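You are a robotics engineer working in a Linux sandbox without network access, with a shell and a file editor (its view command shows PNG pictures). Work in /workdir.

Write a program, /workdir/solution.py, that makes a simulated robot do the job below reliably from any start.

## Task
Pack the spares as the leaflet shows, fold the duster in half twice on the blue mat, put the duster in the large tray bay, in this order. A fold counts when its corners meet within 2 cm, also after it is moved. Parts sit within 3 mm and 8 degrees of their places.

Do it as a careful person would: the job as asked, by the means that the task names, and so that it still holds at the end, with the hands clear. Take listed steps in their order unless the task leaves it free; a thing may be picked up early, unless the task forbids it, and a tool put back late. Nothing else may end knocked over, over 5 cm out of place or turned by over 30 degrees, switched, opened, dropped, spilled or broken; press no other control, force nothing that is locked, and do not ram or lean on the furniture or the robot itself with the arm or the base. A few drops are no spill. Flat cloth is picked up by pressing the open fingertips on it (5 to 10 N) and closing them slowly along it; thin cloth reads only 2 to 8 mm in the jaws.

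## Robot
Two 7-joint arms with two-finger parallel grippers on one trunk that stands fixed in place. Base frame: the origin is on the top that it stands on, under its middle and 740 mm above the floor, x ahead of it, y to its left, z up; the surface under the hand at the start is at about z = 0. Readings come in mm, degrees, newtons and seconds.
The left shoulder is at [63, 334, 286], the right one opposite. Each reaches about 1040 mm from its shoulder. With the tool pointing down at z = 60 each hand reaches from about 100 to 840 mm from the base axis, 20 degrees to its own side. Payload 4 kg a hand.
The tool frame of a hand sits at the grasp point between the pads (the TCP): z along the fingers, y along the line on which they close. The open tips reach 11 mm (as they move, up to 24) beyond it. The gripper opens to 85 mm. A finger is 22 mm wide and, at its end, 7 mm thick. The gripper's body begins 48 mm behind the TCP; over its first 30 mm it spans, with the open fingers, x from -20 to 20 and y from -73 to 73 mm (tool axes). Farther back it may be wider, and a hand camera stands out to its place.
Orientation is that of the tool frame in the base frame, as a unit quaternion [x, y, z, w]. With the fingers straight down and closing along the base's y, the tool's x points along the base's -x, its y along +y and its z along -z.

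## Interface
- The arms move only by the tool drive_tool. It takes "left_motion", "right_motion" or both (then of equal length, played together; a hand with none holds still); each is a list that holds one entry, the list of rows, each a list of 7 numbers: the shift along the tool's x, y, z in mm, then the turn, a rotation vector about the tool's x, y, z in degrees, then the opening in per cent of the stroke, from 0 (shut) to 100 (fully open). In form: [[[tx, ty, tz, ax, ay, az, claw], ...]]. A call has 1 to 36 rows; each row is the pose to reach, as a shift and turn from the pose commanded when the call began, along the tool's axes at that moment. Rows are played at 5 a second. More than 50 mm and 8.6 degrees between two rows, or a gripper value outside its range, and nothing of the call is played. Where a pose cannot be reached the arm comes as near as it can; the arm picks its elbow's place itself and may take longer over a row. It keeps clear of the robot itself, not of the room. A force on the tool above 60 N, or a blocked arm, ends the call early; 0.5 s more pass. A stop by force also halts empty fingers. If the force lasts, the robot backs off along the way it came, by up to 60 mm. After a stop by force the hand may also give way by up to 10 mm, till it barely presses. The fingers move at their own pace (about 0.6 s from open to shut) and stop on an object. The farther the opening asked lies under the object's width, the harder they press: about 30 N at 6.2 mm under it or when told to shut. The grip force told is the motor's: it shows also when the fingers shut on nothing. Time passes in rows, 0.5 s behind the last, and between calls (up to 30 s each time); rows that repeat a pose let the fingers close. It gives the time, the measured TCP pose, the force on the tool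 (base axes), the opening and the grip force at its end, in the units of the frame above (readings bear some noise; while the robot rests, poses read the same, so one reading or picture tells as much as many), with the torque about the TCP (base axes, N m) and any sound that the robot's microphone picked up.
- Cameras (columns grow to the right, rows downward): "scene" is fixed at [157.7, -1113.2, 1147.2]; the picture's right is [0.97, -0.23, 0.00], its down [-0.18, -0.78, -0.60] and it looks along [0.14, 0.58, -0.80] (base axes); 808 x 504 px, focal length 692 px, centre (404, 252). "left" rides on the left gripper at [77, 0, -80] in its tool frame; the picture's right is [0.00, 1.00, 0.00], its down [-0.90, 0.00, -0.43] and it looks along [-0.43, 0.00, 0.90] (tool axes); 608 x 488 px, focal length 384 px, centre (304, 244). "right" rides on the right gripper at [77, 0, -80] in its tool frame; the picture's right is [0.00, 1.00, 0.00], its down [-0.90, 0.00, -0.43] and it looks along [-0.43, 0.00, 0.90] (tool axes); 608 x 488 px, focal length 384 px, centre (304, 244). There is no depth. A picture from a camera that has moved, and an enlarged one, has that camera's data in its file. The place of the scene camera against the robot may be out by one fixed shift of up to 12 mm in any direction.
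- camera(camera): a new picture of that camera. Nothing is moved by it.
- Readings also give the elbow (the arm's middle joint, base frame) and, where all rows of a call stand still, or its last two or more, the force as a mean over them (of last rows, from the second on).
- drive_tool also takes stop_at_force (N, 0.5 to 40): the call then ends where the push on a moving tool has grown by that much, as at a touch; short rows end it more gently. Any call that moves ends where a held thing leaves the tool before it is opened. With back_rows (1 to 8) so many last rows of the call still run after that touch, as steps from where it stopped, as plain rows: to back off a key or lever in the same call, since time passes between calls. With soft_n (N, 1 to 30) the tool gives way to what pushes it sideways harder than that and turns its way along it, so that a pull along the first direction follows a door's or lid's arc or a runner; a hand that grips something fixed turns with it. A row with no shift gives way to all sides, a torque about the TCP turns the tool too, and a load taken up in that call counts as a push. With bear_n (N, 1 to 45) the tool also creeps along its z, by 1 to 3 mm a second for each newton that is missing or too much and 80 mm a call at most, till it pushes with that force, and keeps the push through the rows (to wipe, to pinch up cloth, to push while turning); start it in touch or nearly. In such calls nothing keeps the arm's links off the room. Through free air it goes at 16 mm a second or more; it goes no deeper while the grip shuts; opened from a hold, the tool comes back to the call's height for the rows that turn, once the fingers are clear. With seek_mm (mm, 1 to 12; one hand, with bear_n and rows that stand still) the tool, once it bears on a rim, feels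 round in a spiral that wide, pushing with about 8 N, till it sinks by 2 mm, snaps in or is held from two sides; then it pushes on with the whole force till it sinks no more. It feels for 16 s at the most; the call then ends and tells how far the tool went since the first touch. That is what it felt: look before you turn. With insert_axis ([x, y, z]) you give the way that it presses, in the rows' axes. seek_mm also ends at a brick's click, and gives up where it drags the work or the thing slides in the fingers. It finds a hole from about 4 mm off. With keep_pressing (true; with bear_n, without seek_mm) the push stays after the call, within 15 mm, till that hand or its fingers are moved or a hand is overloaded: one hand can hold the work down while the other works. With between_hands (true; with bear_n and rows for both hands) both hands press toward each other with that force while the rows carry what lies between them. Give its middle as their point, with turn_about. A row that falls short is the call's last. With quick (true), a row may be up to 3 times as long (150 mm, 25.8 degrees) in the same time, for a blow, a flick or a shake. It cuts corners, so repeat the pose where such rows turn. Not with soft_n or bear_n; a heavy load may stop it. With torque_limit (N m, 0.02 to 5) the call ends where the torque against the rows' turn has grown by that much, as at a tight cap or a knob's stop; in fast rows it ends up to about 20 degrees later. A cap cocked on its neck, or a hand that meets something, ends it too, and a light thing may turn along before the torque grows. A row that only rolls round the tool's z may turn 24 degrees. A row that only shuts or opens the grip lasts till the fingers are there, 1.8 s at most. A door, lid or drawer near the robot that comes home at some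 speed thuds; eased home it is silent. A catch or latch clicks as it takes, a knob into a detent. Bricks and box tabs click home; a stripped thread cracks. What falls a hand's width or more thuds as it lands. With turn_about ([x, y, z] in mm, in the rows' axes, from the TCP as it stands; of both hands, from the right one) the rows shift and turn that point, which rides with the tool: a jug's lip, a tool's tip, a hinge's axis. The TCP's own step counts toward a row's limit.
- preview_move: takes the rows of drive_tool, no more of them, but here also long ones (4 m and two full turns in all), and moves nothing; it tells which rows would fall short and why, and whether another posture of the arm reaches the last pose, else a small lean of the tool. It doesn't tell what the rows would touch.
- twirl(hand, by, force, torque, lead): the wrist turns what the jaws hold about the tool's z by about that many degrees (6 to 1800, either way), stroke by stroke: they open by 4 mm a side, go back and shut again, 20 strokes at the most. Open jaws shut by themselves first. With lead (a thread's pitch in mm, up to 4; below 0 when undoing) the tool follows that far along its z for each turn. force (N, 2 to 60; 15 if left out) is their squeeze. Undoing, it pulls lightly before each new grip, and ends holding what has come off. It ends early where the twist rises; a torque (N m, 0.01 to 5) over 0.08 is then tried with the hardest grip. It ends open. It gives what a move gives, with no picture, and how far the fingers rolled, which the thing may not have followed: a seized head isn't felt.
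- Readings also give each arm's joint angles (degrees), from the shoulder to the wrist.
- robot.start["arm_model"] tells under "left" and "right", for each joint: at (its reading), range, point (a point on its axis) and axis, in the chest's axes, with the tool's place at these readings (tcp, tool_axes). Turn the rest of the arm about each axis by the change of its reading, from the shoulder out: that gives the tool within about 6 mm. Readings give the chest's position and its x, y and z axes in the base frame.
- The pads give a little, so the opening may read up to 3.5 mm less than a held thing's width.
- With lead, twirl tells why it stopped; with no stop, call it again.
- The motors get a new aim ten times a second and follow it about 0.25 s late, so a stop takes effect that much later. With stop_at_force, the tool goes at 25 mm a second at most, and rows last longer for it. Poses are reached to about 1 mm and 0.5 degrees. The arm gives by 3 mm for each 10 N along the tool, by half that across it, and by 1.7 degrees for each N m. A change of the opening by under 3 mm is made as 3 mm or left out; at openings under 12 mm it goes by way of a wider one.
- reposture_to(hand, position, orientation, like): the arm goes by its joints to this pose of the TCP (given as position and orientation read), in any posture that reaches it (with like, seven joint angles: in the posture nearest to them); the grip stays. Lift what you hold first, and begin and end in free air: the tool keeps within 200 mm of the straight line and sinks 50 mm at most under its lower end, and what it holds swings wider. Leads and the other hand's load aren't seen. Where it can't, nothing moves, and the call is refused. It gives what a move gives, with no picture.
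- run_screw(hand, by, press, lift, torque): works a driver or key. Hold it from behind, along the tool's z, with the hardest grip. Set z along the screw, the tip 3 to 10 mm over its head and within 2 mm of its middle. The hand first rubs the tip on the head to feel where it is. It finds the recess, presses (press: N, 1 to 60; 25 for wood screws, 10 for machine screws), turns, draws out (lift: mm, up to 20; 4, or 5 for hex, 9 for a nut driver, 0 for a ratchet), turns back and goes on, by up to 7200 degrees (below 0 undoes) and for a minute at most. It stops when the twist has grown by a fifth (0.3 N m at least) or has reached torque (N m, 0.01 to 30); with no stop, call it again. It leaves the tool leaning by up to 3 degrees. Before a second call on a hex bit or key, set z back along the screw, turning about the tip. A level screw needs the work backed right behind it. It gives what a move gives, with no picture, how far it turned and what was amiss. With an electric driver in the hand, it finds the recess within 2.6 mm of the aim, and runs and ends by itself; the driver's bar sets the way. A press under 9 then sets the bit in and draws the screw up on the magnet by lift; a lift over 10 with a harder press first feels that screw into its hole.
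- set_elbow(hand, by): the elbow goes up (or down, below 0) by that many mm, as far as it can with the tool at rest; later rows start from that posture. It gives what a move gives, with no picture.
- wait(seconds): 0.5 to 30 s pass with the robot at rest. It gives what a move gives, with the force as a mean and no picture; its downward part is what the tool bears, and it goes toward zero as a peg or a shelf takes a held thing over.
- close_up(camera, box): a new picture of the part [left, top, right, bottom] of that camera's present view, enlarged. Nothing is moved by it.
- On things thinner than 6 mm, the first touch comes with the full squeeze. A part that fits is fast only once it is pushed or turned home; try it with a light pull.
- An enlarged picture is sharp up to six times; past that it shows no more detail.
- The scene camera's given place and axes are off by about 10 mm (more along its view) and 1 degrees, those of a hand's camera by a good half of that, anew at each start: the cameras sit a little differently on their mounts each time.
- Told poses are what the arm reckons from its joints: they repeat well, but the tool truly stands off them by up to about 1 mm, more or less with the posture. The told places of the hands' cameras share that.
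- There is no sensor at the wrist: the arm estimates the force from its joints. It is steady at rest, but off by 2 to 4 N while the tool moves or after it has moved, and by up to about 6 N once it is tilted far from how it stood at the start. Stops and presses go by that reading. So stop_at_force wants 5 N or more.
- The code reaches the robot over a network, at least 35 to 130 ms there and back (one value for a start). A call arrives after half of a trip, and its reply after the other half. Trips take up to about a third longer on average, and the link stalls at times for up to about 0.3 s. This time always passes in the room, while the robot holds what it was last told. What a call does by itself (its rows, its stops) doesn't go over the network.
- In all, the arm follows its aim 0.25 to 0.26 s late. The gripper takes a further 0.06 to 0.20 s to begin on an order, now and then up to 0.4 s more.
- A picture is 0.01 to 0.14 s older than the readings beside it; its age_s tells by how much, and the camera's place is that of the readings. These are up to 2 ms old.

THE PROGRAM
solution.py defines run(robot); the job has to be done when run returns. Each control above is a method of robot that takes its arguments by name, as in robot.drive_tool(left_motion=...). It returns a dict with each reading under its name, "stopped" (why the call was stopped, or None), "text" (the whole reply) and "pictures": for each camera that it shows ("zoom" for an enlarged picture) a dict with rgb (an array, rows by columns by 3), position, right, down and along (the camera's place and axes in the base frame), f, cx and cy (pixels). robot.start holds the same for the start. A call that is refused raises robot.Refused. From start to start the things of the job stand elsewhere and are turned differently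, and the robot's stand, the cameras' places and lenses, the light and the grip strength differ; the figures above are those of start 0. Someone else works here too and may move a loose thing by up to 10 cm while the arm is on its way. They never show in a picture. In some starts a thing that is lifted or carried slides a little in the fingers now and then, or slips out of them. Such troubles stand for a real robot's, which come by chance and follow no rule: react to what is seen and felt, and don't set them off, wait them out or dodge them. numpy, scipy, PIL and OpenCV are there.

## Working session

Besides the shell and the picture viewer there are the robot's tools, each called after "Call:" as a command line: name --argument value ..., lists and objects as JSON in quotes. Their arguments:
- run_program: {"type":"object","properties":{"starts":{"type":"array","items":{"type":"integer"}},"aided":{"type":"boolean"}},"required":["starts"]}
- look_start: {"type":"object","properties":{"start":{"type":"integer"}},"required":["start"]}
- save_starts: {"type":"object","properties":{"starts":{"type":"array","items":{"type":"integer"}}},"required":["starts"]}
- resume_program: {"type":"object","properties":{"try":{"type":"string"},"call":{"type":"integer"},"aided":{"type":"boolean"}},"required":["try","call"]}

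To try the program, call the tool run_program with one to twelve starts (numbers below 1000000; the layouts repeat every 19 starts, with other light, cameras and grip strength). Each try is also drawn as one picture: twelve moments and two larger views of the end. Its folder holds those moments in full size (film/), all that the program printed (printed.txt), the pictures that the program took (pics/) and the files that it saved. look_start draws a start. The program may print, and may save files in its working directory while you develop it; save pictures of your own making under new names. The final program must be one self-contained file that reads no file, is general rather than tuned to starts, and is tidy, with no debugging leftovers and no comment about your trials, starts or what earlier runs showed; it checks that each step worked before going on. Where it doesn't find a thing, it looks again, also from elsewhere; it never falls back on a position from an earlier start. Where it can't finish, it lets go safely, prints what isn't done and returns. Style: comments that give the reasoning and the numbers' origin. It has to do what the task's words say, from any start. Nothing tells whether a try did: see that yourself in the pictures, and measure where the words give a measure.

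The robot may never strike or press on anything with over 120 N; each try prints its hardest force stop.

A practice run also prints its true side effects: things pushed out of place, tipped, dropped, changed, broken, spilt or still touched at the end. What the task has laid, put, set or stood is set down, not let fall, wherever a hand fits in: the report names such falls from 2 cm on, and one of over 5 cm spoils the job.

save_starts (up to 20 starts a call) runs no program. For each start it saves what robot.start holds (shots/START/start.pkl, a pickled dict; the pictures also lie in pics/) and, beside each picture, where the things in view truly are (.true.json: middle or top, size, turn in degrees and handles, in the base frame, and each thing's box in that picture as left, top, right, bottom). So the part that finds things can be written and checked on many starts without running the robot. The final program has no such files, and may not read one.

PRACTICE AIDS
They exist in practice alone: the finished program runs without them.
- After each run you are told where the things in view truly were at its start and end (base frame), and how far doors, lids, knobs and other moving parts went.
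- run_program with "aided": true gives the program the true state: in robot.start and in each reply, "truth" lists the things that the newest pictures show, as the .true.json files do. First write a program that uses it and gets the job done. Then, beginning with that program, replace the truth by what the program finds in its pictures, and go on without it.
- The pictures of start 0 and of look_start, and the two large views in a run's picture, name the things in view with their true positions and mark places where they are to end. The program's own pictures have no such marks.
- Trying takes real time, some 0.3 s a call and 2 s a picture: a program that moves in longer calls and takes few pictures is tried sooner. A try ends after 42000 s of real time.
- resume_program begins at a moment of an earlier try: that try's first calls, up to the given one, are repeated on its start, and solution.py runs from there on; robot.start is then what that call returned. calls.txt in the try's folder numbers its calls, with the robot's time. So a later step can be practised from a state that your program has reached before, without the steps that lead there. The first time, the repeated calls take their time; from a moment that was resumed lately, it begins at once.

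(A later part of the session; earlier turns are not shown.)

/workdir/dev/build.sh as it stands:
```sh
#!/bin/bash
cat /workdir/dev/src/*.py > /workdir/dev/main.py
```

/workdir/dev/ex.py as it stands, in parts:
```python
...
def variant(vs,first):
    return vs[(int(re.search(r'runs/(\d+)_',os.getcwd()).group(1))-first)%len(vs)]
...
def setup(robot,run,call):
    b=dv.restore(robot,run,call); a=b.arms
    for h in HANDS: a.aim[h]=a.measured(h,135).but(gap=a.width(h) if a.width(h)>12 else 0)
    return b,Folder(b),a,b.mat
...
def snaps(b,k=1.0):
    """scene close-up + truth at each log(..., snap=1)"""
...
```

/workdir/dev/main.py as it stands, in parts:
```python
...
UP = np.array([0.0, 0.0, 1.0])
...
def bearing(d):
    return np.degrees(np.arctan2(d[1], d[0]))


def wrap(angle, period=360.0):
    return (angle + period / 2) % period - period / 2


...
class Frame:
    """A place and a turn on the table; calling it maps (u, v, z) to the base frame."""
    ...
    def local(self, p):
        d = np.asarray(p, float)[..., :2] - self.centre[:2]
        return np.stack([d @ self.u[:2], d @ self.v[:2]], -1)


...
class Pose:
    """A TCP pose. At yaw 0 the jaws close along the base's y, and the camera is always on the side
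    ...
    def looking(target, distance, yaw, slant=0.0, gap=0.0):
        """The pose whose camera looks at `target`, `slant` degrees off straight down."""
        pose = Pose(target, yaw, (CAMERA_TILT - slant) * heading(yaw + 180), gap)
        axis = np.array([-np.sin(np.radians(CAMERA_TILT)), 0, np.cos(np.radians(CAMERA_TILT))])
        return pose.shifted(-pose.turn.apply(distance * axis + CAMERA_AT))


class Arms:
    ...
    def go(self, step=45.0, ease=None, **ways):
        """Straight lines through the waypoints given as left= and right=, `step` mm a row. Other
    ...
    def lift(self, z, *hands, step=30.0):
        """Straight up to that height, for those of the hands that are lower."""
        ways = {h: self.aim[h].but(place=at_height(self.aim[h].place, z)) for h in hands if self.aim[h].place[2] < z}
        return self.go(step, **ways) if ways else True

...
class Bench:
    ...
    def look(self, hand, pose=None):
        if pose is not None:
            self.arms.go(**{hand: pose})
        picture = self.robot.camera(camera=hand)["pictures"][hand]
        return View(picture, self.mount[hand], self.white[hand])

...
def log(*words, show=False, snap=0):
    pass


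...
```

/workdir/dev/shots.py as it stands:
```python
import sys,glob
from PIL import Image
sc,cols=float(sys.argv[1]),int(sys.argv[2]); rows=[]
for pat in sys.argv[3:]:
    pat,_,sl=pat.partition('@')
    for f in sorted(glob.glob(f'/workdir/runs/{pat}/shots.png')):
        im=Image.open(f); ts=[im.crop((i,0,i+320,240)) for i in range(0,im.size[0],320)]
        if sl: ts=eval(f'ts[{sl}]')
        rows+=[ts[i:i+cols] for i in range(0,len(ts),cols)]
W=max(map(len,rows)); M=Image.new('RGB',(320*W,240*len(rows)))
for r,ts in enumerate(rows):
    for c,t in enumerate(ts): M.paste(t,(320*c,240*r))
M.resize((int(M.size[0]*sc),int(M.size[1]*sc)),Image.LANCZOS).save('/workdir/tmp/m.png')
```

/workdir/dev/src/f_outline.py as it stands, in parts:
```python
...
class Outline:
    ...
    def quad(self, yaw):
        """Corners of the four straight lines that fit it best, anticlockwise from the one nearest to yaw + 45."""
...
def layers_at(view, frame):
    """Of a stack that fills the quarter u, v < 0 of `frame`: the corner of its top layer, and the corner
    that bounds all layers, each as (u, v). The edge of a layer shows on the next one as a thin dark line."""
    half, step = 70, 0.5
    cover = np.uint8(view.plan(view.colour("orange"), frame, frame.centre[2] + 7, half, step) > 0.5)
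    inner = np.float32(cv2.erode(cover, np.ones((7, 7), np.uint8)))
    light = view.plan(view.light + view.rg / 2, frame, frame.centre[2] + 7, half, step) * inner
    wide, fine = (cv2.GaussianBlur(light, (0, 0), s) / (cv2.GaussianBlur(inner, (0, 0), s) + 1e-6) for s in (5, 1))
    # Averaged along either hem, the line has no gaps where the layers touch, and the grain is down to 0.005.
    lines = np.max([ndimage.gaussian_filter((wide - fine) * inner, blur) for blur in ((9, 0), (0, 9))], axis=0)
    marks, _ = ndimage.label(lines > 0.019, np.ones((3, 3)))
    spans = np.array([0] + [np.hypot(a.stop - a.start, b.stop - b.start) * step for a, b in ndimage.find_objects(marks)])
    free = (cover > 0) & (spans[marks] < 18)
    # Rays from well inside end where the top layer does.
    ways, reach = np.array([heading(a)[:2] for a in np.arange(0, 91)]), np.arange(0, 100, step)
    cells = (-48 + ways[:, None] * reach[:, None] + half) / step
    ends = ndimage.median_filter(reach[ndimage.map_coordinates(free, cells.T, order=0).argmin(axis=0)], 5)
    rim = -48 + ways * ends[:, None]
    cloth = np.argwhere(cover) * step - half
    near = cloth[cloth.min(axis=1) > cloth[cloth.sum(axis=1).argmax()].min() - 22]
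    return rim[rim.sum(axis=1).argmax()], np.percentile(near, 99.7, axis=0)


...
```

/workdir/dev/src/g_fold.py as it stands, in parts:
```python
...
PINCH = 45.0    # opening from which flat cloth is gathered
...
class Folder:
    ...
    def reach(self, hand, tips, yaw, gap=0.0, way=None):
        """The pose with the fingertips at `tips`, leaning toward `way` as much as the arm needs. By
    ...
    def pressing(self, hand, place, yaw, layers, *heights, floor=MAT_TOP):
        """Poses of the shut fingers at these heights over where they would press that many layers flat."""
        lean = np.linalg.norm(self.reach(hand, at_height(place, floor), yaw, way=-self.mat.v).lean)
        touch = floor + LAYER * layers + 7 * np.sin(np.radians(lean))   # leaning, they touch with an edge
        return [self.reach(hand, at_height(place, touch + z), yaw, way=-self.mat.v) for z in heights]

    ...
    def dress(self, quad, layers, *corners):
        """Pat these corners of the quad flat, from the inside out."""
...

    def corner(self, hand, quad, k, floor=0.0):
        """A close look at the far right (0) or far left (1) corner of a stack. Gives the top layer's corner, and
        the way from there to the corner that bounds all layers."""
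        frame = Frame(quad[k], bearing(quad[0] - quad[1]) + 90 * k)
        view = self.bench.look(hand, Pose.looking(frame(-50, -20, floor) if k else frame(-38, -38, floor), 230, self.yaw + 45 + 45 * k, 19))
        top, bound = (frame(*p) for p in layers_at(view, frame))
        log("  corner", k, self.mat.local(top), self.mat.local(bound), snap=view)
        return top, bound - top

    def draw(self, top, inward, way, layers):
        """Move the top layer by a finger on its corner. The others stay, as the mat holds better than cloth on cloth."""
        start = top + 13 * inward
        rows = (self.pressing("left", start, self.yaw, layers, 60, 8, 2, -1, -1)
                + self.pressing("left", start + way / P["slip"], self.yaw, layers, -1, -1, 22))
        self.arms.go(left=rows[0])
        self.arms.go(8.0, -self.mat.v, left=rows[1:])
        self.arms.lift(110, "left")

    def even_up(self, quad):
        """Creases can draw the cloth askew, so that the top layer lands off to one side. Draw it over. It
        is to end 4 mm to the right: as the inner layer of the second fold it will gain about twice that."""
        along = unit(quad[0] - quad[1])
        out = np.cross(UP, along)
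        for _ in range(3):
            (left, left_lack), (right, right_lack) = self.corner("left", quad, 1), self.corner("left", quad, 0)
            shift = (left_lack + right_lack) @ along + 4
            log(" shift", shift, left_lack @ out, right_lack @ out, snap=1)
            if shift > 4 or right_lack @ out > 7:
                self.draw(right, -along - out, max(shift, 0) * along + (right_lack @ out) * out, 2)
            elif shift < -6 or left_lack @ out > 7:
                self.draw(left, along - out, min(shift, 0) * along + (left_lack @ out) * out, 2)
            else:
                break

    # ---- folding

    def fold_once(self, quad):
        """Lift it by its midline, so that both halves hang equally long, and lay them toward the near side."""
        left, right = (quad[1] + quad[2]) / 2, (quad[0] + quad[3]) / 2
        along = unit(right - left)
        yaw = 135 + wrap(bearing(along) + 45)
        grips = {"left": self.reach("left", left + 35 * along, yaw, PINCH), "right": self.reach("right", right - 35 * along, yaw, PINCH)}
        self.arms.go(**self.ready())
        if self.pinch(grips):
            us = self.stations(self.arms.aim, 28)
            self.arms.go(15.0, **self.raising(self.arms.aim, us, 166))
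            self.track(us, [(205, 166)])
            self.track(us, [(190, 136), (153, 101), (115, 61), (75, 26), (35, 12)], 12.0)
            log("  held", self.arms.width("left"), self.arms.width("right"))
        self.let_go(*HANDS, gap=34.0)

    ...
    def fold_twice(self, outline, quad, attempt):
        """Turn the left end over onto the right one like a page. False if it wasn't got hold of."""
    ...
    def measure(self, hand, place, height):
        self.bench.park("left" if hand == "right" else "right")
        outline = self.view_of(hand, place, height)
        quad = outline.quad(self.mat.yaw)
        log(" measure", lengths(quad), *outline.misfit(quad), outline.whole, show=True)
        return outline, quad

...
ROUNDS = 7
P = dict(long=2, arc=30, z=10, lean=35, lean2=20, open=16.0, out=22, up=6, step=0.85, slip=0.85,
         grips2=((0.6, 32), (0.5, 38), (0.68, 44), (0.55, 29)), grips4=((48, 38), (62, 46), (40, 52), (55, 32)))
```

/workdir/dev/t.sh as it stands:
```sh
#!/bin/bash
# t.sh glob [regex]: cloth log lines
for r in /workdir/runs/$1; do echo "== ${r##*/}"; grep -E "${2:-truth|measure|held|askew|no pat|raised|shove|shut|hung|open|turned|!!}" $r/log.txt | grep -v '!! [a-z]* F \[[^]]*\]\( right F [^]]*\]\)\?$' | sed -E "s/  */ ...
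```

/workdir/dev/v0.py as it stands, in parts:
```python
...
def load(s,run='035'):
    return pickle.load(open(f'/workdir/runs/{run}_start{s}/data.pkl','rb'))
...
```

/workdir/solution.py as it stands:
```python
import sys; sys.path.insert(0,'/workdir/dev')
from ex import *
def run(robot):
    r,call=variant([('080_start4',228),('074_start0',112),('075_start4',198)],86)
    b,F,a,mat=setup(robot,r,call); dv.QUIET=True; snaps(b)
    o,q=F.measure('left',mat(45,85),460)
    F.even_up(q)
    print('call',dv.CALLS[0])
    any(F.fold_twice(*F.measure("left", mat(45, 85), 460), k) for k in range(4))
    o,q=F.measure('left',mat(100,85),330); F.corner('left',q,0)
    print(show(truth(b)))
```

View /workdir/tmp/m.png

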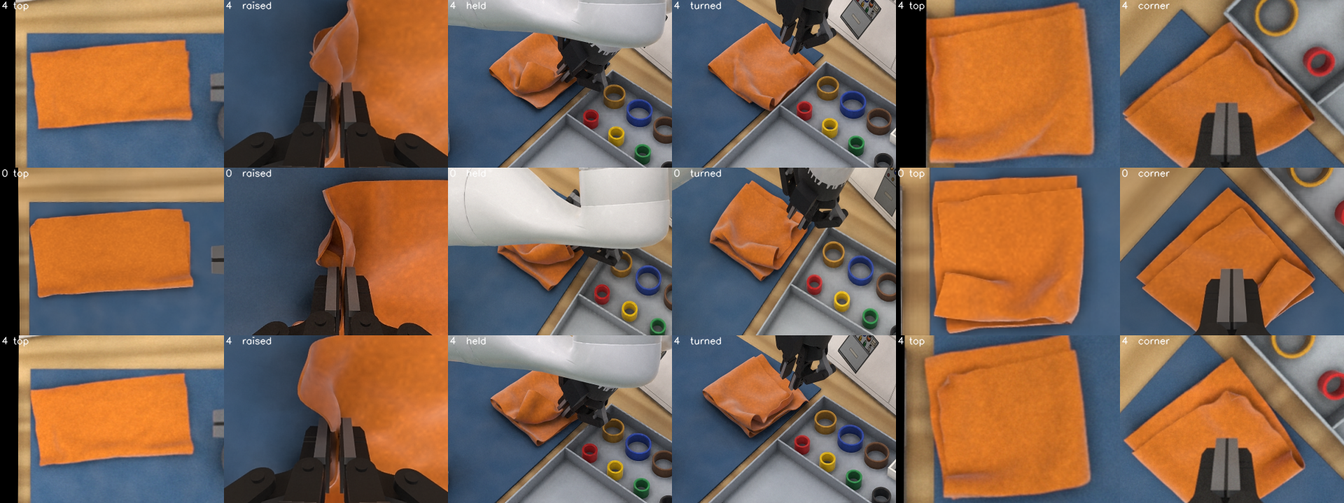

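```bash
cd /workdir
for r in runs/05[2-4]* runs/027* runs/028*; do echo "== $r"; tail -8 $r/printed.txt | cut -c1-170; done; cat runs/054*/solution.py; python3 dev/shots.py 0.7 6 '05[34]*'
```

```text
== runs/052_start0
ends (np.float64(-102.94063087194421), np.float64(113.34502820127743))
astride 149,117,4 126,131,15 -104,136,10 -98,132,4 |253
w 0.0
shut 149,117,4 127,132,15 -104,136,9 -97,133,4 |253
hang 149,117,4 127,132,15 -104,136,9 -97,133,4 |253
w 0.0
laid 149,118,4 128,133,15 -104,136,9 -97,133,4 |254
152,119,4 146,134,16 -104,136,9 -97,133,4 |257
== runs/053_start0
seed 157,123,4 128,109,12 -108,118,6 -112,118,4 |269 9.5
raised 157,123,4 128,111,12 -107,118,6 -112,118,4 |269 9.2
shut 154,123,4 100,115,12 -74,125,12 -105,118,4 |259 3.9
hang 35,128,7 38,120,60 6,142,73 23,124,38 |74 2.8
laid 23,127,4 46,121,4 35,143,16 1,123,17 |47 3.1
23,127,4 46,121,4 35,145,13 1,123,17 |47
== runs/054_start0
152,102,4 126,103,12 -106,111,7 -107,110,4 |260
-110.35452213192664 126.19043666690675
astride 152,102,4 126,103,12 -106,111,7 -107,110,4 |260 56.3
shut 152,102,4 109,103,12 -81,119,8 -101,109,4 |253 8.1
half 125,106,4 81,107,13 -38,130,4 -62,114,4 |188 3.6
hang 35,108,8 32,108,57 2,128,65 18,109,39 |69 3.6
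laid 29,109,4 47,112,9 45,135,13 21,113,20 |33 4.5
29,109,4 47,113,9 45,136,11 21,113,20 |34
== runs/027_start13
pinched [[176, 134, 10], [-88, 122, 26], [-86, 128, 33], [168, 125, 11]] 0.47 top 33.0
top [[176, 134, 10], [43, 127, 125], [51, 130, 130], [168, 125, 11]] 0.28 top 130.0
placed [[176, 134, 9], [149, 125, 38], [157, 130, 41], [172, 127, 11]] 0.26 top 41.0
 | r [156, 80, 33] F[4.0, -3.3, 1.8] w4.8
open [[176, 134, 9], [164, 132, 23], [173, 135, 21], [172, 128, 10]] 0.26 top 36.0
swept [[176, 134, 9], [166, 135, 13], [175, 135, 10], [174, 129, 10]] 0.26 top 26.0
end [[176, 134, 9], [166, 135, 13], [175, 135, 10], [174, 129, 10]] 0.26 top 26.0
[11.  2.  9.  5. 10.  6.]
== runs/028_start13
zt26.5 z28.0 F6.1 w6.8 dt3.5
pinched [[176, 134, 10], [-88, 122, 26], [-86, 128, 33], [168, 125, 11]] 0.47 top 33.0
placed [[176, 134, 9], [144, 127, 41], [149, 134, 44], [173, 127, 12]] 0.26 top 44.0
 | r [156, 80, 36] F[2.5, -1.9, 1.2] w6.0
open [[176, 134, 9], [169, 134, 25], [175, 137, 24], [174, 129, 10]] 0.27 top 37.0
swept [[176, 134, 9], [173, 136, 12], [178, 136, 9], [175, 129, 10]] 0.27 top 25.0
end [[176, 134, 9], [173, 136, 12], [178, 136, 9], [175, 129, 10]] 0.27 top 25.0
[5. 3. 6. 5. 7. 7.]
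import sys; sys.path.insert(0,'/workdir/dev')
from ex import *
def run(robot):
    b,F,a,mat=setup(robot,'047_start0',90)
    o=top(F,mat(20,70),'half',430); q=o.quad(mat.yaw); SHOTS.clear()
    L,R=(q[1]+q[2])/2,(q[0]+q[3])/2; along=unit(R-L); yaw=135+wrap(bearing(along)+135)
    f=Frame((q[2]+q[3])/2,bearing(along)); b.park('left')
    F.pinch({'right':F.reach('right',f(0,9,CLOTH_TOP),yaw,80)})
    a.go(10.,right=a.aim['right'].shifted(15*UP)); side(b,f(0,60,20),'raised')
    a.jaws(3,right=40); a.lift(110,'right',step=15)
    o=top(F,mat(20,70),'ruck',430); print(show(truth(b))); b.park('left')
    x,y=f.local(o.points).T; m=abs(y-55)<15; print(np.median(x[m&(x<0)]),np.median(x[m&(x>0)]))
    c=f(0,62,7.5)
    g=F.reach('right',c,yaw,56); a.go(right=g.shifted(70*UP)); a.go(10.,right=g); side(b,c+20*UP,'astride')
    a.play({'right':[F.reach('right',c,yaw,x) for x in (48,40,32,24,14,0,0)]}); side(b,c+20*UP,'shut')
    a.go(12.,right=F.reach('right',at_height(c,70),yaw)); side(b,c+40*UP,'half')
    a.go(12.,right=F.reach('right',at_height(c,150),yaw)); side(b,c+80*UP,'hang')
    a.go(12.,-mat.v,right=[F.reach('right',f(u,62,z),yaw,way=-mat.v) for u,z in((0,120),(30,95),(75,55),(115,12))])
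    side(b,c+40*along,'laid'); F.let_go('right',gap=40)
    top(F,mat(70,70),'end',330); print(show(truth(b)))
```

View /workdir/tmp/m.png

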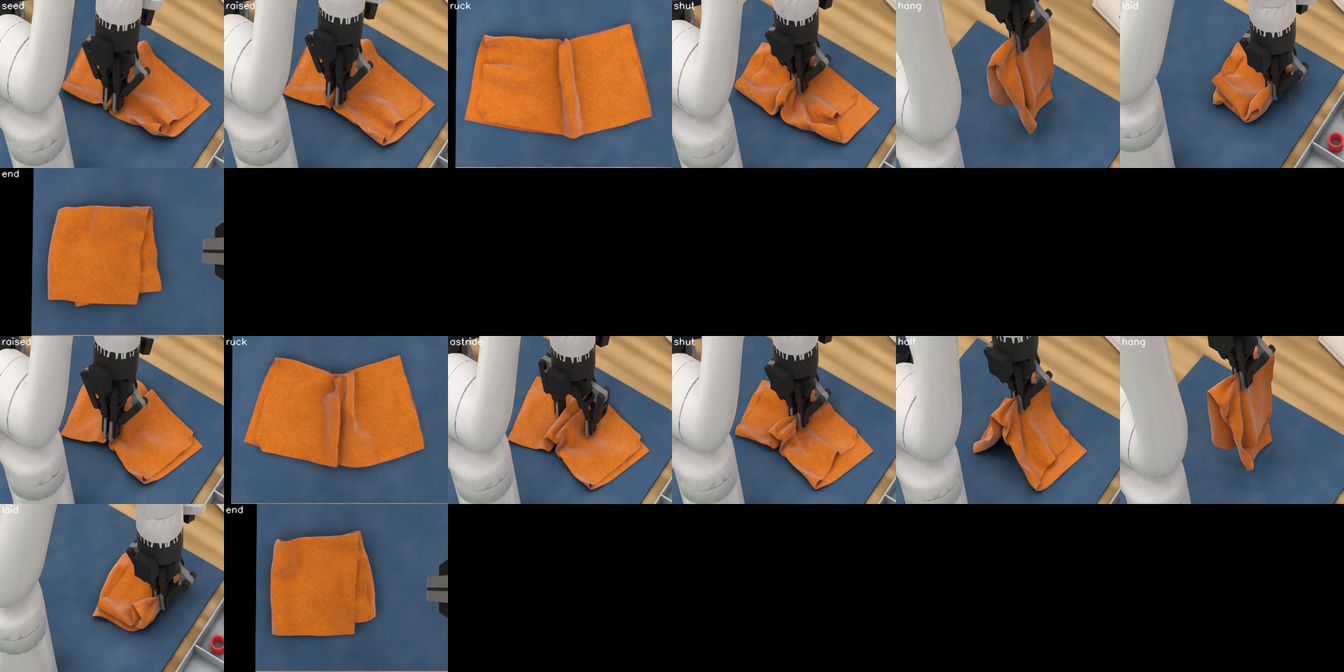

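```bash
cd /workdir; python3 - <<'E'
import glob,re,numpy as np
for f in sorted(glob.glob('runs/0[0-9]*/log.txt')):
    for l in open(f):
        m=re.search(r'^\[(\d+)\]\s+truth (.*) \|(\d+) ([\d.]+)',l)
        if m and float(m[4])>0.93:
            C=np.array([[float(x) for x in c.split(',')] for c in m[2].split()])
            d=lambda i,j:int(round(np.linalg.norm(C[i,:2]-C[j,:2])))
            print(f.split('/')[1],m[1],m[4],[d(i,(i+1)%4) for i in range(4)],d(0,2),d(1,3),C[:,2].astype(int))
E
python3 -c "
import json;d=json.load(open('shots/0/pics/000_scene.true.json'));print([t for t in (d if isinstance(d,list) else d['things']) if t['name']=='duster'])"
```

```text
067_start13 125 0.99 [263, 266, 266, 264] 381 369 [ 5  1  5 23]
067_start13 135 1 [270, 272, 273, 269] 386 381 [ 4  1  4 13]
074_start0 77 0.96 [264, 251, 269, 270] 379 366 [ 4 10  8 14]
074_start0 88 0.97 [264, 252, 271, 271] 380 368 [ 4 10  6  9]
075_start4 174 0.95 [273, 269, 261, 265] 389 366 [ 4  3  9 15]
076_start6 144 0.95 [276, 259, 267, 263] 381 372 [3 5 7 6]
080_start4 170 0.97 [269, 272, 266, 268] 384 377 [ 5  3 13 15]
080_start4 178 0.97 [271, 272, 266, 269] 384 379 [ 5  1 13 15]
080_start4 200 0.98 [272, 271, 270, 269] 390 375 [ 4  1 10 16]
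081_start6 140 0.94 [265, 238, 270, 262] 371 360 [4 4 7 6]
081_start6 166 0.95 [264, 248, 268, 263] 381 356 [3 4 7 5]
[{'name': 'duster', 'centre': [184.0, -192.0, 23.0], 'corners': [[257.0, -252.0, 4.0], [275.0, -135.0, 19.0], [106.0, -166.0, 31.0], [86.0, -217.0, 16.0]], 'top_z': 65.0, 'own_corners': [[86.0, -217.0, 16.0], [173.0, -241.0, 5.0], [193.0, -240.0, 18.0], [220.0, -118.0, 4.0]], 'lies_open': 0.24, 'box': [285, 195, 372, 251]}]
```

```bash
cd /workdir; for r in runs/05[5-7]* ; do echo "== $r"; tail -9 $r/printed.txt | cut -c1-170; done; cat runs/055*/solution.py; python3 dev/shots.py 0.7 6 '05[56]*'
```

```text
== runs/055_start0
shut 158,129,4 143,133,12 -111,128,14 -93,124,15 |269 7.3
hang 31,138,8 45,136,23 -2,136,256 4,123,252 |250 3.1
half 18,145,4 50,139,4 122,136,114 132,125,108 |156 3.1
[155.1  57.1]
laid 18,145,4 50,139,4 47,128,20 62,123,14 |50 3.1
open 18,145,4 50,139,4 43,135,17 57,127,10 |43 40.3
18,145,4 50,139,4 43,136,17 57,127,10 |43
== runs/056_start0
shut 158,129,4 141,133,12 -114,125,20 -107,111,14 |273 3.1
laid 158,129,4 141,133,12 116,140,32 103,101,43 |72 3.1
open 158,129,4 141,133,12 128,140,38 91,99,26 |77 21.6
out 158,129,4 142,134,12 162,139,18 149,131,27 |25 21.6
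158,129,4 142,134,12 162,139,18 149,131,27 |25
== runs/057_start0
before 158,129,4 142,134,12 162,139,18 149,131,27 |25
p10 158,129,4 139,133,8 165,139,11 151,134,12 |26
p30 158,129,4 139,133,8 165,139,11 151,135,13 |26
pats 158,129,4 139,133,7 164,140,6 152,140,12 |26
sweep10 195,113,14 195,126,25 200,136,17 203,135,1 |27
sweep8 201,113,18 200,128,29 207,135,18 202,134,1 |29
wait 201,113,18 200,128,29 207,135,18 202,134,1 |29
import sys; sys.path.insert(0,'/workdir/dev')
from ex import *
def run(robot):
    mode=variant(['back','page'],55)
    b,F,a,mat=setup(robot,'047_start0',90)
    o=top(F,mat(20,70),'half',430); q=o.quad(mat.yaw); SHOTS.clear()
    L,R=(0.56*q[1]+0.44*q[2]),(0.56*q[0]+0.44*q[3]); along=unit(R-L); yaw=135+wrap(bearing(along)+135)
    f=Frame(L,bearing(along)); b.park('left'); G=46; n=np.linalg.norm(R-L)
    shove2(b,L,along,yaw,G,2,12); side(b,f(G,0,20),'shut')
    def way(path,step=12.): return a.go(step,-mat.v,right=[F.reach('right',f(u,0,z),yaw,way=-mat.v) for u,z in path])
    if mode=='back':
        way([(G+10,60),(G+50,160),(130,250)],20.); side(b,f(130,0,130),'hang',1.3)
        way([(130,232),(160,205),(215,150),(262,105)]); side(b,f(200,0,50),'half',1.2)
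        C=truth(b); tail=f.local(mat(*C[:2,:2].mean(axis=0))); print(tail)
        a.go(12.,-mat.v,right=[F.reach('right',f(u,v,z),yaw,way=-mat.v) for u,v,z in((tail[0]+105,0,75),(tail[0]+G+5,0,35),(tail[0]+G-6,0,14))])
        side(b,f(200,0,20),'laid')
        p=a.aim['right']; a.play({'right':[p.shifted(-along*(x-4)/2).but(gap=x) for x in (14,22,30,40)]}); side(b,f(200,0,20),'open'); a.lift(130,'right',step=15)
    else:
        held,hinge=a.aim['right'],f(n/2,0); radius=n/2-G+4
        a.go(12.0, right=[Pose.of_tips(hinge-(radius+2*t)*np.cos(np.pi*t)*along+(8+10*t+(radius-12)*np.sin(np.pi*t))*UP,held.yaw,-35*t*along,0.0) for t in np.linspace(0,1,9)[1:]])
        side(b,f(200,0,20),'laid'); a.jaws(2,right=22.0); side(b,f(200,0,20),'open')
        out=a.aim['right'].but(lean=-10*along)
        a.go(6.0,right=[out.shifted(45*along+2*UP),out.shifted(50*along+60*UP)]); a.lift(HOVER,'right'); side(b,f(200,0,20),'out')
    top(F,mat(70,70),'end',330); print(show(truth(b)))
```

View /workdir/tmp/m.png

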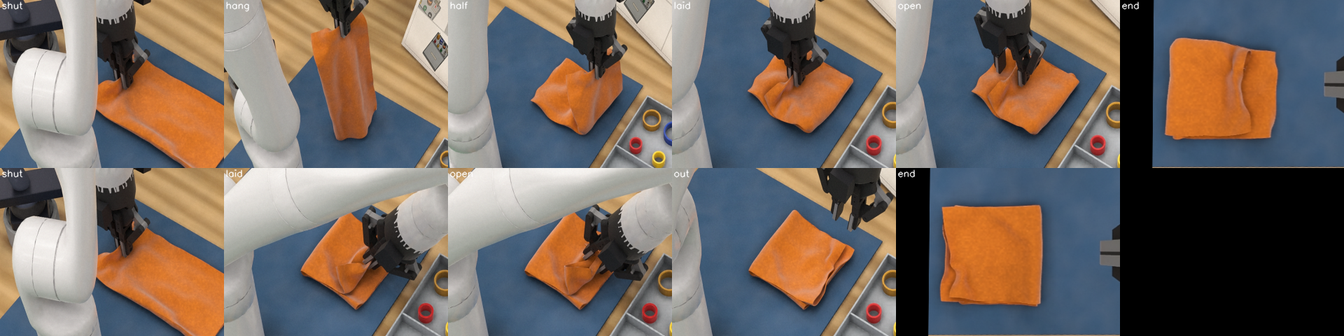

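```bash
cd /workdir; bash dev/t.sh '08[01]*' 'truth|askew|pinched' | head -30;  bash dev/t.sh '067*' 'truth|askew|pinched' | head -6; bash dev/t.sh '07[456]*' 'truth|askew|pinched'; python3 dev/shots.py 0.8 5 '080*@:5' '081*@:5' '076*@:4'
```

```text
== 080_start4
[162] truth 178,-56,5 163,214,12 -101,204,15 -78,-46,18 |381 0.93
[162] askew 25.09
[170] truth 182,-49,5 173,220,3 -99,212,13 -86,-54,15 |383 0.97
[170] askew 8.26
[178] truth 182,-49,5 173,222,1 -99,212,13 -87,-54,15 |383 0.97
[200] truth 180,-50,4 172,222,1 -99,223,10 -89,-47,16 |390 0.98
[208] pinched ('l', 28, 6.1) ('r', 28, 1.9)
[216] truth 173,150,4 159,156,13 -115,153,15 -103,158,4 |289 0.49
[228] truth 173,150,4 160,156,9 -114,156,11 -105,157,4 |288 0.5
[251] truth 173,149,4 155,160,5 183,152,4 156,152,23 |33 0.27
[274] truth 373,-140,5 380,-110,5 390,-148,5 393,-124,20 |39 0.25
== 081_start6
[132] truth -107,200,3 -99,-68,4 148,-73,7 152,195,6 |373 0.92
[132] askew 13.25
[140] truth -108,196,4 -90,-68,4 148,-73,7 154,197,6 |371 0.94
[140] askew 3.99
[166] truth -111,197,3 -89,-66,4 159,-72,7 152,196,5 |381 0.95
[174] pinched ('l', 29, 7.1) ('r', 29, 2.0)
[182] truth -109,142,4 -93,149,4 169,152,4 159,158,13 |278 0.49
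[194] truth -111,142,4 -97,151,5 171,152,4 157,158,12 |282 0.5
[217] truth 177,144,18 154,158,13 171,152,4 156,161,8 |29 0.26
[235] truth 178,149,22 152,165,11 171,153,4 149,155,5 |34 0.26
[258] truth 380,-149,13 405,-111,9 388,-18,5 378,-132,5 |131 0.26
== 067_start13
[125] truth 173,-45,5 159,218,1 -107,213,5 -91,-53,23 |380 0.99
[135] truth 173,-47,4 161,223,1 -111,215,4 -96,-58,13 |386 1
[143] pinched ('l', 29, 4.0) ('r', 28, 2.0)
[151] truth 150,136,14 146,142,14 -125,146,11 -121,143,4 |276 0.49
[159] truth 150,141,6 148,144,7 -127,146,9 -122,142,4 |277 0.49
== 074_start0
[77] truth 173,-71,4 157,193,10 -94,198,8 -97,-71,14 |379 0.96
[88] truth 173,-71,4 157,193,10 -95,199,6 -98,-72,9 |380 0.97
[96] pinched ('l', 28, 4.5) ('r', 29, 2.5)
[104] truth 176,143,4 163,147,12 -100,159,6 -99,155,4 |276 0.5
[112] truth 177,142,5 163,150,11 -101,157,6 -99,155,4 |278 0.5
== 075_start4
[162] truth 178,-56,5 163,214,12 -101,204,15 -78,-46,18 |381 0.93
[174] truth 178,-56,4 166,217,3 -103,213,9 -87,-48,15 |389 0.95
[182] pinched ('l', 28, 1.9) ('r', 29, 1.9)
[190] truth 180,140,4 167,154,13 -108,156,14 -93,157,4 |289 0.49
[198] truth 180,140,4 167,154,8 -108,159,12 -94,157,4 |289 0.5
== 076_start6
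[132] truth -107,200,3 -99,-68,4 148,-73,7 152,195,6 |373 0.92
[144] truth -111,198,3 -101,-78,5 158,-72,7 152,195,6 |381 0.95
[152] pinched ('l', 28, 5.1) ('r', 29, 2.0)
[160] truth -99,156,9 -94,156,10 176,153,4 169,155,9 |275 0.5
[168] truth -100,156,4 -96,157,5 177,154,4 167,157,10 |277 0.5
```

View /workdir/tmp/m.png

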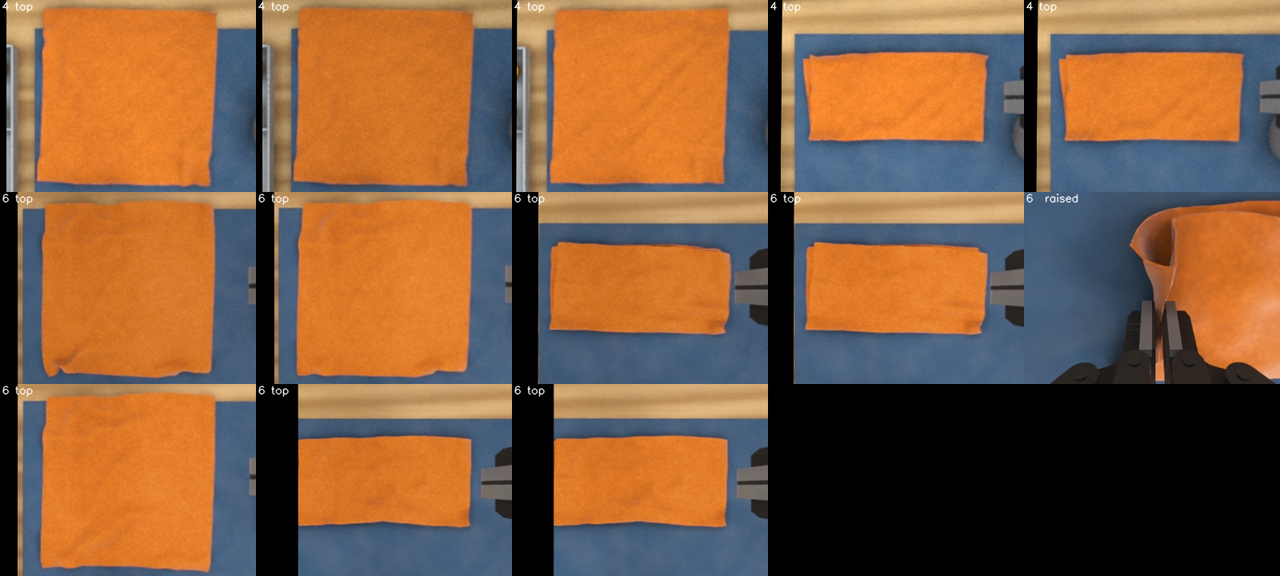

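```bash
cd /workdir
python3 - <<'E'
p='dev/src/f_outline.py'; s=open(p).read()
s=s.replace('''the corner of its top layer, and the corner
    that bounds all layers, each as (u, v).''','''the corner of its top layer, and the corner
    that shows farthest from it, each as (u, v).''')
s=s.replace('''    near = cloth[cloth.min(axis=1) > cloth[cloth.sum(axis=1).argmax()].min() - 22]
    return rim[rim.sum(axis=1).argmax()], np.percentile(near, 99.7, axis=0)
''','''    top, tips = rim[rim.sum(axis=1).argmax()], cloth[(cloth @ [[1, 1, 0.4], [0.4, 1, 1]]).argmax(axis=0)]
    return top, tips[np.linalg.norm(tips - top, axis=1).argmax()]
''')
open(p,'w').write(s)
p='dev/src/g_fold.py'; s=open(p).read()
a=s.index('    def corner(self'); b=s.index('    # ---- folding')
s=s[:a]+'''    def corner(self, hand, quad, k, floor=0.0):
        """A close look at the far right (0) or far left (1) corner of a stack: where the top layer's corner
        is, and the one that shows farthest from it."""
        frame = Frame(quad[k], bearing(quad[0] - quad[1]) + 90 * k)
        view = self.bench.look(hand, Pose.looking(frame(-50, -20, floor) if k else frame(-38, -38, floor), 230, self.yaw + 45 + 45 * k, 19))
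        top, other = (frame(*p) for p in layers_at(view, frame))
        log("  corner", k, self.mat.local(top), self.mat.local(other), snap=view)
        return top, other

    def draw(self, start, way, layers):
        """Move the top layer by one finger. The others stay, as the mat holds better than cloth on cloth."""
        rows = (self.pressing("left", start, self.yaw, layers, 60, 8, 2, -1, -1)
                + self.pressing("left", start + way, self.yaw, layers, -1, -1, 22))
        self.arms.go(left=rows[0])
        self.arms.go(8.0, -self.mat.v, left=rows[1:])
        self.arms.lift(110, "left")

    def even_up(self, quad):
        """Draw the top layer's corners up to the bottom layer's. Cloth can be pulled but not pushed, which is
        why that layer was laid short. It moves like a sheet of paper: out as the fold rolls, and round, so that
        for each mm to the right its left corner goes 0.65 mm out and its right corner as much in."""
        frame, goals = Frame(quad[0], bearing(quad[0] - quad[1])), None
        for _ in range(4):
            tops, others = zip(*(self.corner("left", quad, k) for k in (0, 1)))
            goals = goals or others
            right, left = frame.local(np.array(goals)) - frame.local(np.array(tops))
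            # As the inner layer of the second fold, its left end will gain some 8 mm.
            aside = (right[0] + left[0] + P["gain"] + 0.65 * (left[1] - right[1])) / (2 + 2 * 0.65 ** 2)
            ways = [np.array([aside, max((left[1] + right[1]) / 2 - side * 0.65 * aside, 0)]) for side in (1, -1)]
            k = int(ways[1] @ (-1, 1) > ways[0] @ (1, 1))
            log(" even", right, left, *ways, k, snap=1)
            if ways[k] @ (1 - 2 * k, 1) < 4:
                break
            self.draw(tops[k] - 13 * (frame.v + (1 - 2 * k) * frame.u), frame(*ways[k]) - frame.centre, 2)

'''+s[b:]
s=s.replace('''        yaw = 135 + wrap(bearing(along) + 45)
        grips = {"left": self.reach("left", left + 35 * along, yaw, PINCH), "right": self.reach("right", right - 35 * along, yaw, PINCH)}''','''        yaw, off = 135 + wrap(bearing(along) + 45), P["bias"] * np.cross(UP, along)
        grips = {"left": self.reach("left", left + 35 * along + off, yaw, PINCH), "right": self.reach("right", right - 35 * along + off, yaw, PINCH)}''')
s=s.replace('slip=0.85','gain=6, bias=7').replace('grips2=((0.6, 32), (0.5, 38), (0.68, 44), (0.55, 29))','grips2=((0.62, 50), (0.55, 54), (0.68, 47), (0.5, 57))').replace('open=16.0, out=22, up=6','open=22.0, out=45, up=2').replace('lean2=20','lean2=10')
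open(p,'w').write(s)
E
bash dev/build.sh
cat > solution.py <<'E'
import sys; sys.path.insert(0,'/workdir/dev')
from ex import *
def run(robot):
    r,call=variant([('067_start13',135),('074_start0',88),('075_start4',174),('076_start6',144)],89)
    b,F,a,mat=setup(robot,r,call); dv.QUIET=True; snaps(b)
    F.fold_once(F.measure('left',mat(30,70),540)[1])
    q=F.measure('left',mat(45,85),460)[1]
    F.dress(q,2,0,1)
    F.even_up(q)
    print('call',dv.CALLS[0])
    any(F.fold_twice(*F.measure("left", mat(45, 85), 460), k) for k in range(4))
    o,q=F.measure('left',mat(100,85),330); F.corner('left',q,0)
E
```

```text
(no output)
```

Call:
resume_program --try "067_start13" --call 135 --aided true

```text
start 13: the program ran to its end; ended at 488 s after 68 calls; force stops 1, the hardest at 72 N; side effects: none; picture: runs/089_start13/film.png
truly, at the start (base frame, mm): spares tray middle [354.0, -403.0, 12.0], turned -45.0 degrees; red wire nozzle middle [559.0, -437.0, 23.0], turned -19.0 degrees; yellow wire nozzle middle [373.0, -596.0, 23.0], turned -33.0 degrees; green wire nozzle middle [507.0, -633.0, 23.0], turned -28.0 degrees; spare sensor middle [578.0, -351.0, 23.0], turned -45.0 degrees; oil dropper middle [514.0, -552.0, 37.0], turned -20.0 degrees; grease pot middle [398.0, -645.0, 16.0], turned -48.0 degrees; test wire spool middle [493.0, -475.0, 17.0], turned -36.0 degrees; fuse pack middle [449.0, -601.0, 16.0], turned -58.0 degrees; duster middle [148.0, -157.0, 23.0], its own corners [[51.0, -182.0, 16.0], [137.0, -205.0, 5.0], [158.0, -205.0, 18.0], [185.0, -83.0, 4.0]], 24% lying open; blue mat top [124.0, -166.0, 3.0], turned -45.0 degrees; large tray bay top [309.0, -448.0, 4.0], turned -45.0 degrees; leaflet middle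 [603.0, -146.0, 133.0], turned -39.0 degrees
truly, at the end (base frame, mm): spares tray middle [354.0, -403.0, 12.0], turned -45.0 degrees; red wire nozzle middle [559.0, -437.0, 23.0], turned -19.0 degrees; yellow wire nozzle middle [373.0, -596.0, 23.0], turned -33.0 degrees; green wire nozzle middle [507.0, -633.0, 23.0], turned -28.0 degrees; spare sensor middle [578.0, -351.0, 23.0], turned -45.0 degrees; oil dropper middle [514.0, -552.0, 37.0], turned -20.0 degrees; grease pot middle [398.0, -645.0, 16.0], turned -48.0 degrees; test wire spool middle [493.0, -475.0, 17.0], turned -36.0 degrees; fuse pack middle [449.0, -601.0, 16.0], turned -58.0 degrees; duster middle [267.0, -176.0, 8.0], its own corners [[353.0, -184.0, 4.0], [363.0, -180.0, 4.0], [363.0, -183.0, 13.0], [333.0, -164.0, 21.0]], 26% lying open; blue mat top [124.0, -166.0, 3.0], turned -45.0 degrees; large tray bay top [309.0, -448.0, 4.0], turned -45.0 degrees; leaflet middle [604.0, -145.0, 133.0], turned -40.0 degrees
call 177
```

Call:
resume_program --try "074_start0" --call 88 --aided true

```text
start 0: the program ran to its end; ended at 407 s after 104 calls; force stops 0; side effects: none; picture: runs/090_start0/film.png
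truly, at the start (base frame, mm): spares tray middle [389.0, -438.0, 12.0], turned -45.0 degrees; red wire nozzle middle [608.0, -462.0, 23.0], turned -26.0 degrees; yellow wire nozzle middle [434.0, -600.0, 23.0], turned -18.0 degrees; green wire nozzle middle [576.0, -572.0, 23.0], turned -57.0 degrees; spare sensor middle [660.0, -409.0, 23.0], turned -68.0 degrees; oil dropper middle [600.0, -630.0, 37.0], turned -82.0 degrees; grease pot middle [521.0, -691.0, 16.0], turned -14.0 degrees; test wire spool middle [541.0, -516.0, 17.0], turned -57.0 degrees; fuse pack middle [497.0, -552.0, 16.0], turned -34.0 degrees; duster middle [184.0, -192.0, 23.0], its own corners [[86.0, -217.0, 16.0], [173.0, -241.0, 5.0], [193.0, -240.0, 18.0], [220.0, -118.0, 4.0]], 24% lying open; blue mat top [159.0, -202.0, 3.0], turned -45.0 degrees; large tray bay top [344.0, -483.0, 4.0], turned -45.0 degrees; leaflet middle [567.0, -94.0, 133.0], turned -63.0 degrees
truly, at the end (base frame, mm): spares tray middle [389.0, -438.0, 12.0], turned -45.0 degrees; red wire nozzle middle [608.0, -462.0, 23.0], turned -26.0 degrees; yellow wire nozzle middle [434.0, -600.0, 23.0], turned -18.0 degrees; green wire nozzle middle [576.0, -572.0, 23.0], turned -57.0 degrees; spare sensor middle [660.0, -409.0, 23.0], turned -68.0 degrees; oil dropper middle [600.0, -630.0, 37.0], turned -82.0 degrees; grease pot middle [521.0, -691.0, 16.0], turned -14.0 degrees; test wire spool middle [541.0, -516.0, 17.0], turned -57.0 degrees; fuse pack middle [497.0, -552.0, 16.0], turned -34.0 degrees; duster middle [301.0, -211.0, 9.0], its own corners [[387.0, -223.0, 4.0], [373.0, -201.0, 7.0], [401.0, -217.0, 4.0], [381.0, -199.0, 16.0]], 26% lying open; blue mat top [159.0, -202.0, 3.0], turned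 -45.0 degrees; large tray bay top [344.0, -483.0, 4.0], turned -45.0 degrees; leaflet middle [567.0, -94.0, 133.0], turned -63.0 degrees
call 149
```

Call:
resume_program --try "075_start4" --call 174 --aided true

```text
start 4: the program ran to its end; ended at 605 s after 86 calls; force stops 0; side effects: none; picture: runs/091_start4/film.png
truly, at the start (base frame, mm): spares tray middle [354.0, -403.0, 12.0], turned -45.0 degrees; red wire nozzle middle [575.0, -557.0, 23.0], turned -39.0 degrees; yellow wire nozzle middle [421.0, -592.0, 23.0], turned -28.0 degrees; green wire nozzle middle [384.0, -618.0, 23.0], turned -31.0 degrees; spare sensor middle [600.0, -439.0, 23.0], turned -41.0 degrees; oil dropper middle [596.0, -509.0, 37.0], turned -61.0 degrees; grease pot middle [436.0, -653.0, 16.0], turned -18.0 degrees; test wire spool middle [504.0, -490.0, 17.0], turned -46.0 degrees; fuse pack middle [447.0, -523.0, 16.0], turned -40.0 degrees; duster middle [148.0, -157.0, 23.0], its own corners [[51.0, -182.0, 16.0], [137.0, -205.0, 5.0], [158.0, -205.0, 18.0], [185.0, -83.0, 4.0]], 24% lying open; blue mat top [124.0, -166.0, 3.0], turned -45.0 degrees; large tray bay top [309.0, -448.0, 4.0], turned -45.0 degrees; leaflet middle [580.0, -166.0, 133.0], turned -54.0 degrees
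truly, at the end (base frame, mm): spares tray middle [354.0, -403.0, 12.0], turned -45.0 degrees; red wire nozzle middle [575.0, -557.0, 23.0], turned -39.0 degrees; yellow wire nozzle middle [421.0, -592.0, 23.0], turned -28.0 degrees; green wire nozzle middle [384.0, -618.0, 23.0], turned -31.0 degrees; spare sensor middle [600.0, -439.0, 23.0], turned -41.0 degrees; oil dropper middle [596.0, -509.0, 37.0], turned -61.0 degrees; grease pot middle [436.0, -653.0, 16.0], turned -18.0 degrees; test wire spool middle [504.0, -490.0, 17.0], turned -46.0 degrees; fuse pack middle [447.0, -523.0, 16.0], turned -40.0 degrees; duster middle [270.0, -180.0, 9.0], its own corners [[354.0, -190.0, 4.0], [355.0, -175.0, 4.0], [371.0, -197.0, 3.0], [352.0, -176.0, 19.0]], 26% lying open; blue mat top [124.0, -166.0, 3.0], turned -45.0 degrees; large tray bay top [309.0, -448.0, 4.0], turned -45.0 degrees; leaflet middle [580.0, -166.0, 133.0], turned -54.0 degrees
call 216
```

Call:
resume_program --try "076_start6" --call 144 --aided true

```text
start 6: the program ran to its end; ended at 522 s after 86 calls; force stops 0; side effects: none; picture: runs/092_start6/film.png
truly, at the start (base frame, mm): spares tray middle [389.0, -438.0, 12.0], turned -45.0 degrees; red wire nozzle middle [615.0, -474.0, 23.0], turned -31.0 degrees; yellow wire nozzle middle [413.0, -666.0, 23.0], turned -77.0 degrees; green wire nozzle middle [561.0, -465.0, 23.0], turned -75.0 degrees; spare sensor middle [615.0, -416.0, 23.0], turned -34.0 degrees; oil dropper middle [577.0, -654.0, 37.0], turned -20.0 degrees; grease pot middle [475.0, -701.0, 16.0], turned -46.0 degrees; test wire spool middle [552.0, -525.0, 17.0], turned -35.0 degrees; fuse pack middle [452.0, -638.0, 16.0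], turned -69.0 degrees; duster middle [184.0, -192.0, 23.0], its own corners [[86.0, -217.0, 16.0], [173.0, -241.0, 5.0], [193.0, -240.0, 18.0], [220.0, -118.0, 4.0]], 24% lying open; blue mat top [159.0, -201.0, 3.0], turned -45.0 degrees; large tray bay top [344.0, -483.0, 4.0], turned -45.0 degrees; leaflet middle [606.0, -135.0, 133.0], turned -55.0 degrees
truly, at the end (base frame, mm): spares tray middle [389.0, -438.0, 12.0], turned -45.0 degrees; red wire nozzle middle [615.0, -474.0, 23.0], turned -31.0 degrees; yellow wire nozzle middle [413.0, -666.0, 23.0], turned -77.0 degrees; green wire nozzle middle [561.0, -465.0, 23.0], turned -75.0 degrees; spare sensor middle [615.0, -416.0, 23.0], turned -34.0 degrees; oil dropper middle [577.0, -654.0, 37.0], turned -20.0 degrees; grease pot middle [475.0, -701.0, 16.0], turned -46.0 degrees; test wire spool middle [552.0, -525.0, 17.0], turned -35.0 degrees; fuse pack middle [452.0, -638.0, 16.0], turned -69.0 degrees; duster middle [297.0, -205.0, 11.0], its own corners [[391.0, -192.0, 15.0], [371.0, -169.0, 5.0], [392.0, -201.0, 4.0], [374.0, -214.0, 6.0]], 28% lying open; blue mat top [159.0, -201.0, 3.0], turned -45.0 degrees; large tray bay top [344.0, -483.0, 4.0], turned -45.0 degrees; leaflet middle [606.0, -135.0, 133.0], turned -55.0 degrees
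call 204
```

```bash
cd /workdir; bash dev/t.sh '0[89][9012]_*' 'truth|even|shove|raised|held|turned|!!' | sed -n '/089_/,$p'; python3 dev/shots.py 0.7 6 '089*@-6:' '09[012]*@-6:'
```

```text
== 089_start13
[137] truth 173,-47,4 161,223,1 -111,215,4 -96,-58,13 |386 1
[148] held 2.4 2.4
[153] truth 172,143,14 150,157,6 -120,133,6 -96,160,4 |293 0.51
[169] even [20 -15] [25 27] [28 0] [28 24] 0 172,146,10 150,160,4 -122,133,6 -96,160,4 |294
[177] even [-5.5 -13] [-2.4 -9] [0.2 0] [0.2 0] 0 174,149,6 179,158,4 -94,171,6 -96,161,4 |276
[179] truth 174,149,6 179,158,4 -94,171,6 -96,161,4 |276 0.5
[185] shoved 50 1.09 4
[187] raised 4 0 
[189] held 4 174,149,6 178,157,4 131,151,39 138,141,25 |59
[192] turned 174,149,4 178,158,4 181,155,16 145,144,24 |41
[201] truth 174,149,4 178,158,4 180,156,13 145,148,21 |38 0.26
== 090_start0
[90] truth 173,-71,4 157,193,10 -95,199,6 -98,-72,9 |380 0.97
[101] held 2 2
[106] truth 176,147,4 161,147,12 -101,159,7 -99,157,4 |277 0.5
[122] even [-14 11] [-1.6 -1] [-6.4 9] [-6.4 0] 1 176,147,4 161,147,12 -103,158,6 -99,157,4 |280
[130] even [1.3 -1] [3.3 0] [4.3 0] [4.3 2] 0 176,147,4 158,150,12 -108,157,6 -99,157,4 |284
[138] even [-14 11] [1.4 -1] [-5.3 8] [-5.3 1] 1 176,147,4 161,150,12 -106,158,6 -99,157,4 |282
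[146] even [-9.7 7] [3.7 0] [-1.8 5] [-1.8 2] 1 176,147,4 157,152,12 -108,157,6 -99,157,4 |284
[151] truth 176,147,4 157,152,12 -108,157,6 -99,157,4 |284 0.51
[157] shoved 50 1.19 8.4
[159] raised 7.3 0 
[169] truth 176,147,4 153,154,12 -99,154,5 -70,146,8 |275 0.49
[175] shoved 54 1.02 7.6
[177] raised 4.8 0 
[179] held 4.8 176,147,4 153,154,12 98,152,37 108,139,32 |85
[182] turned 176,147,4 154,155,11 180,162,7 150,152,22 |35
[190] truth 176,147,4 151,153,7 182,162,4 155,160,16 |32 0.26
== 091_start4
[176] truth 178,-56,4 166,217,3 -103,213,9 -87,-48,15 |389 0.95
[187] held 2.3 2.3
[192] truth 177,147,4 163,154,12 -111,154,15 -97,154,4 |288 0.48
[208] even [12 -8] [-1.1 -0] [8.1 0] [8.1 0] 0 177,147,4 163,156,7 -112,158,10 -99,154,4 |289
[216] even [6.4 -6] [-4.4 -5] [3. 0] [3. 0] 0 177,147,4 170,155,9 -107,163,9 -99,154,4 |284
[218] truth 177,147,4 170,155,9 -107,163,9 -99,154,4 |284 0.48
[224] shoved 50 0.89 9.5
[226] raised 6.5 0 
[236] truth 177,147,4 165,156,8 -101,153,16 -61,141,4 |278 0.47
[242] shoved 54 1.02 8
[244] raised 3.4 0 
[246] held 3.4 177,147,4 166,156,8 110,127,42 124,143,27 |79
[249] turned 177,147,4 166,157,5 193,147,4 164,145,22 |34
[258] truth 177,147,4 167,158,4 194,154,3 166,155,19 |33 0.26
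== 092_start6
[146] truth -111,198,3 -101,-78,5 158,-72,7 152,195,6 |381 0.95
[156] held 2.4 2.4
[161] truth -101,144,4 -72,157,17 165,166,4 164,142,11 |267 0.49
[177] even [4.3 23] [-1.2 -0] [-2.2 13] [-2.2 10] 1 -105,144,4 -73,160,14 165,166,4 163,143,11 |271
[185] even [4.6 22] [-0.6 -5] [-3. 10] [-3. 6] 1 -106,150,4 -73,161,13 165,166,4 162,143,10 |271
[193] even [5. 22] [-0.6 -5] [-2.9 10] [-2.9 6] 1 -106,150,4 -73,161,13 165,166,4 161,143,10 |271
[201] even [5.4 22] [0.4 -6] [-2.5 9] [-2.5 6] 1 -106,152,4 -73,161,13 165,166,4 161,143,10 |271
[206] truth -106,153,4 -73,161,12 165,166,4 161,143,10 |271 0.49
[212] shoved 50 1.19 6.8
[214] raised 3.1 0 
[216] held 2.7 118,159,40 121,172,20 165,166,4 161,142,16 |59
[219] turned 151,170,18 126,175,4 166,165,4 163,143,7 |49
[228] truth 159,171,15 128,173,5 166,165,4 162,143,6 |45 0.28
```

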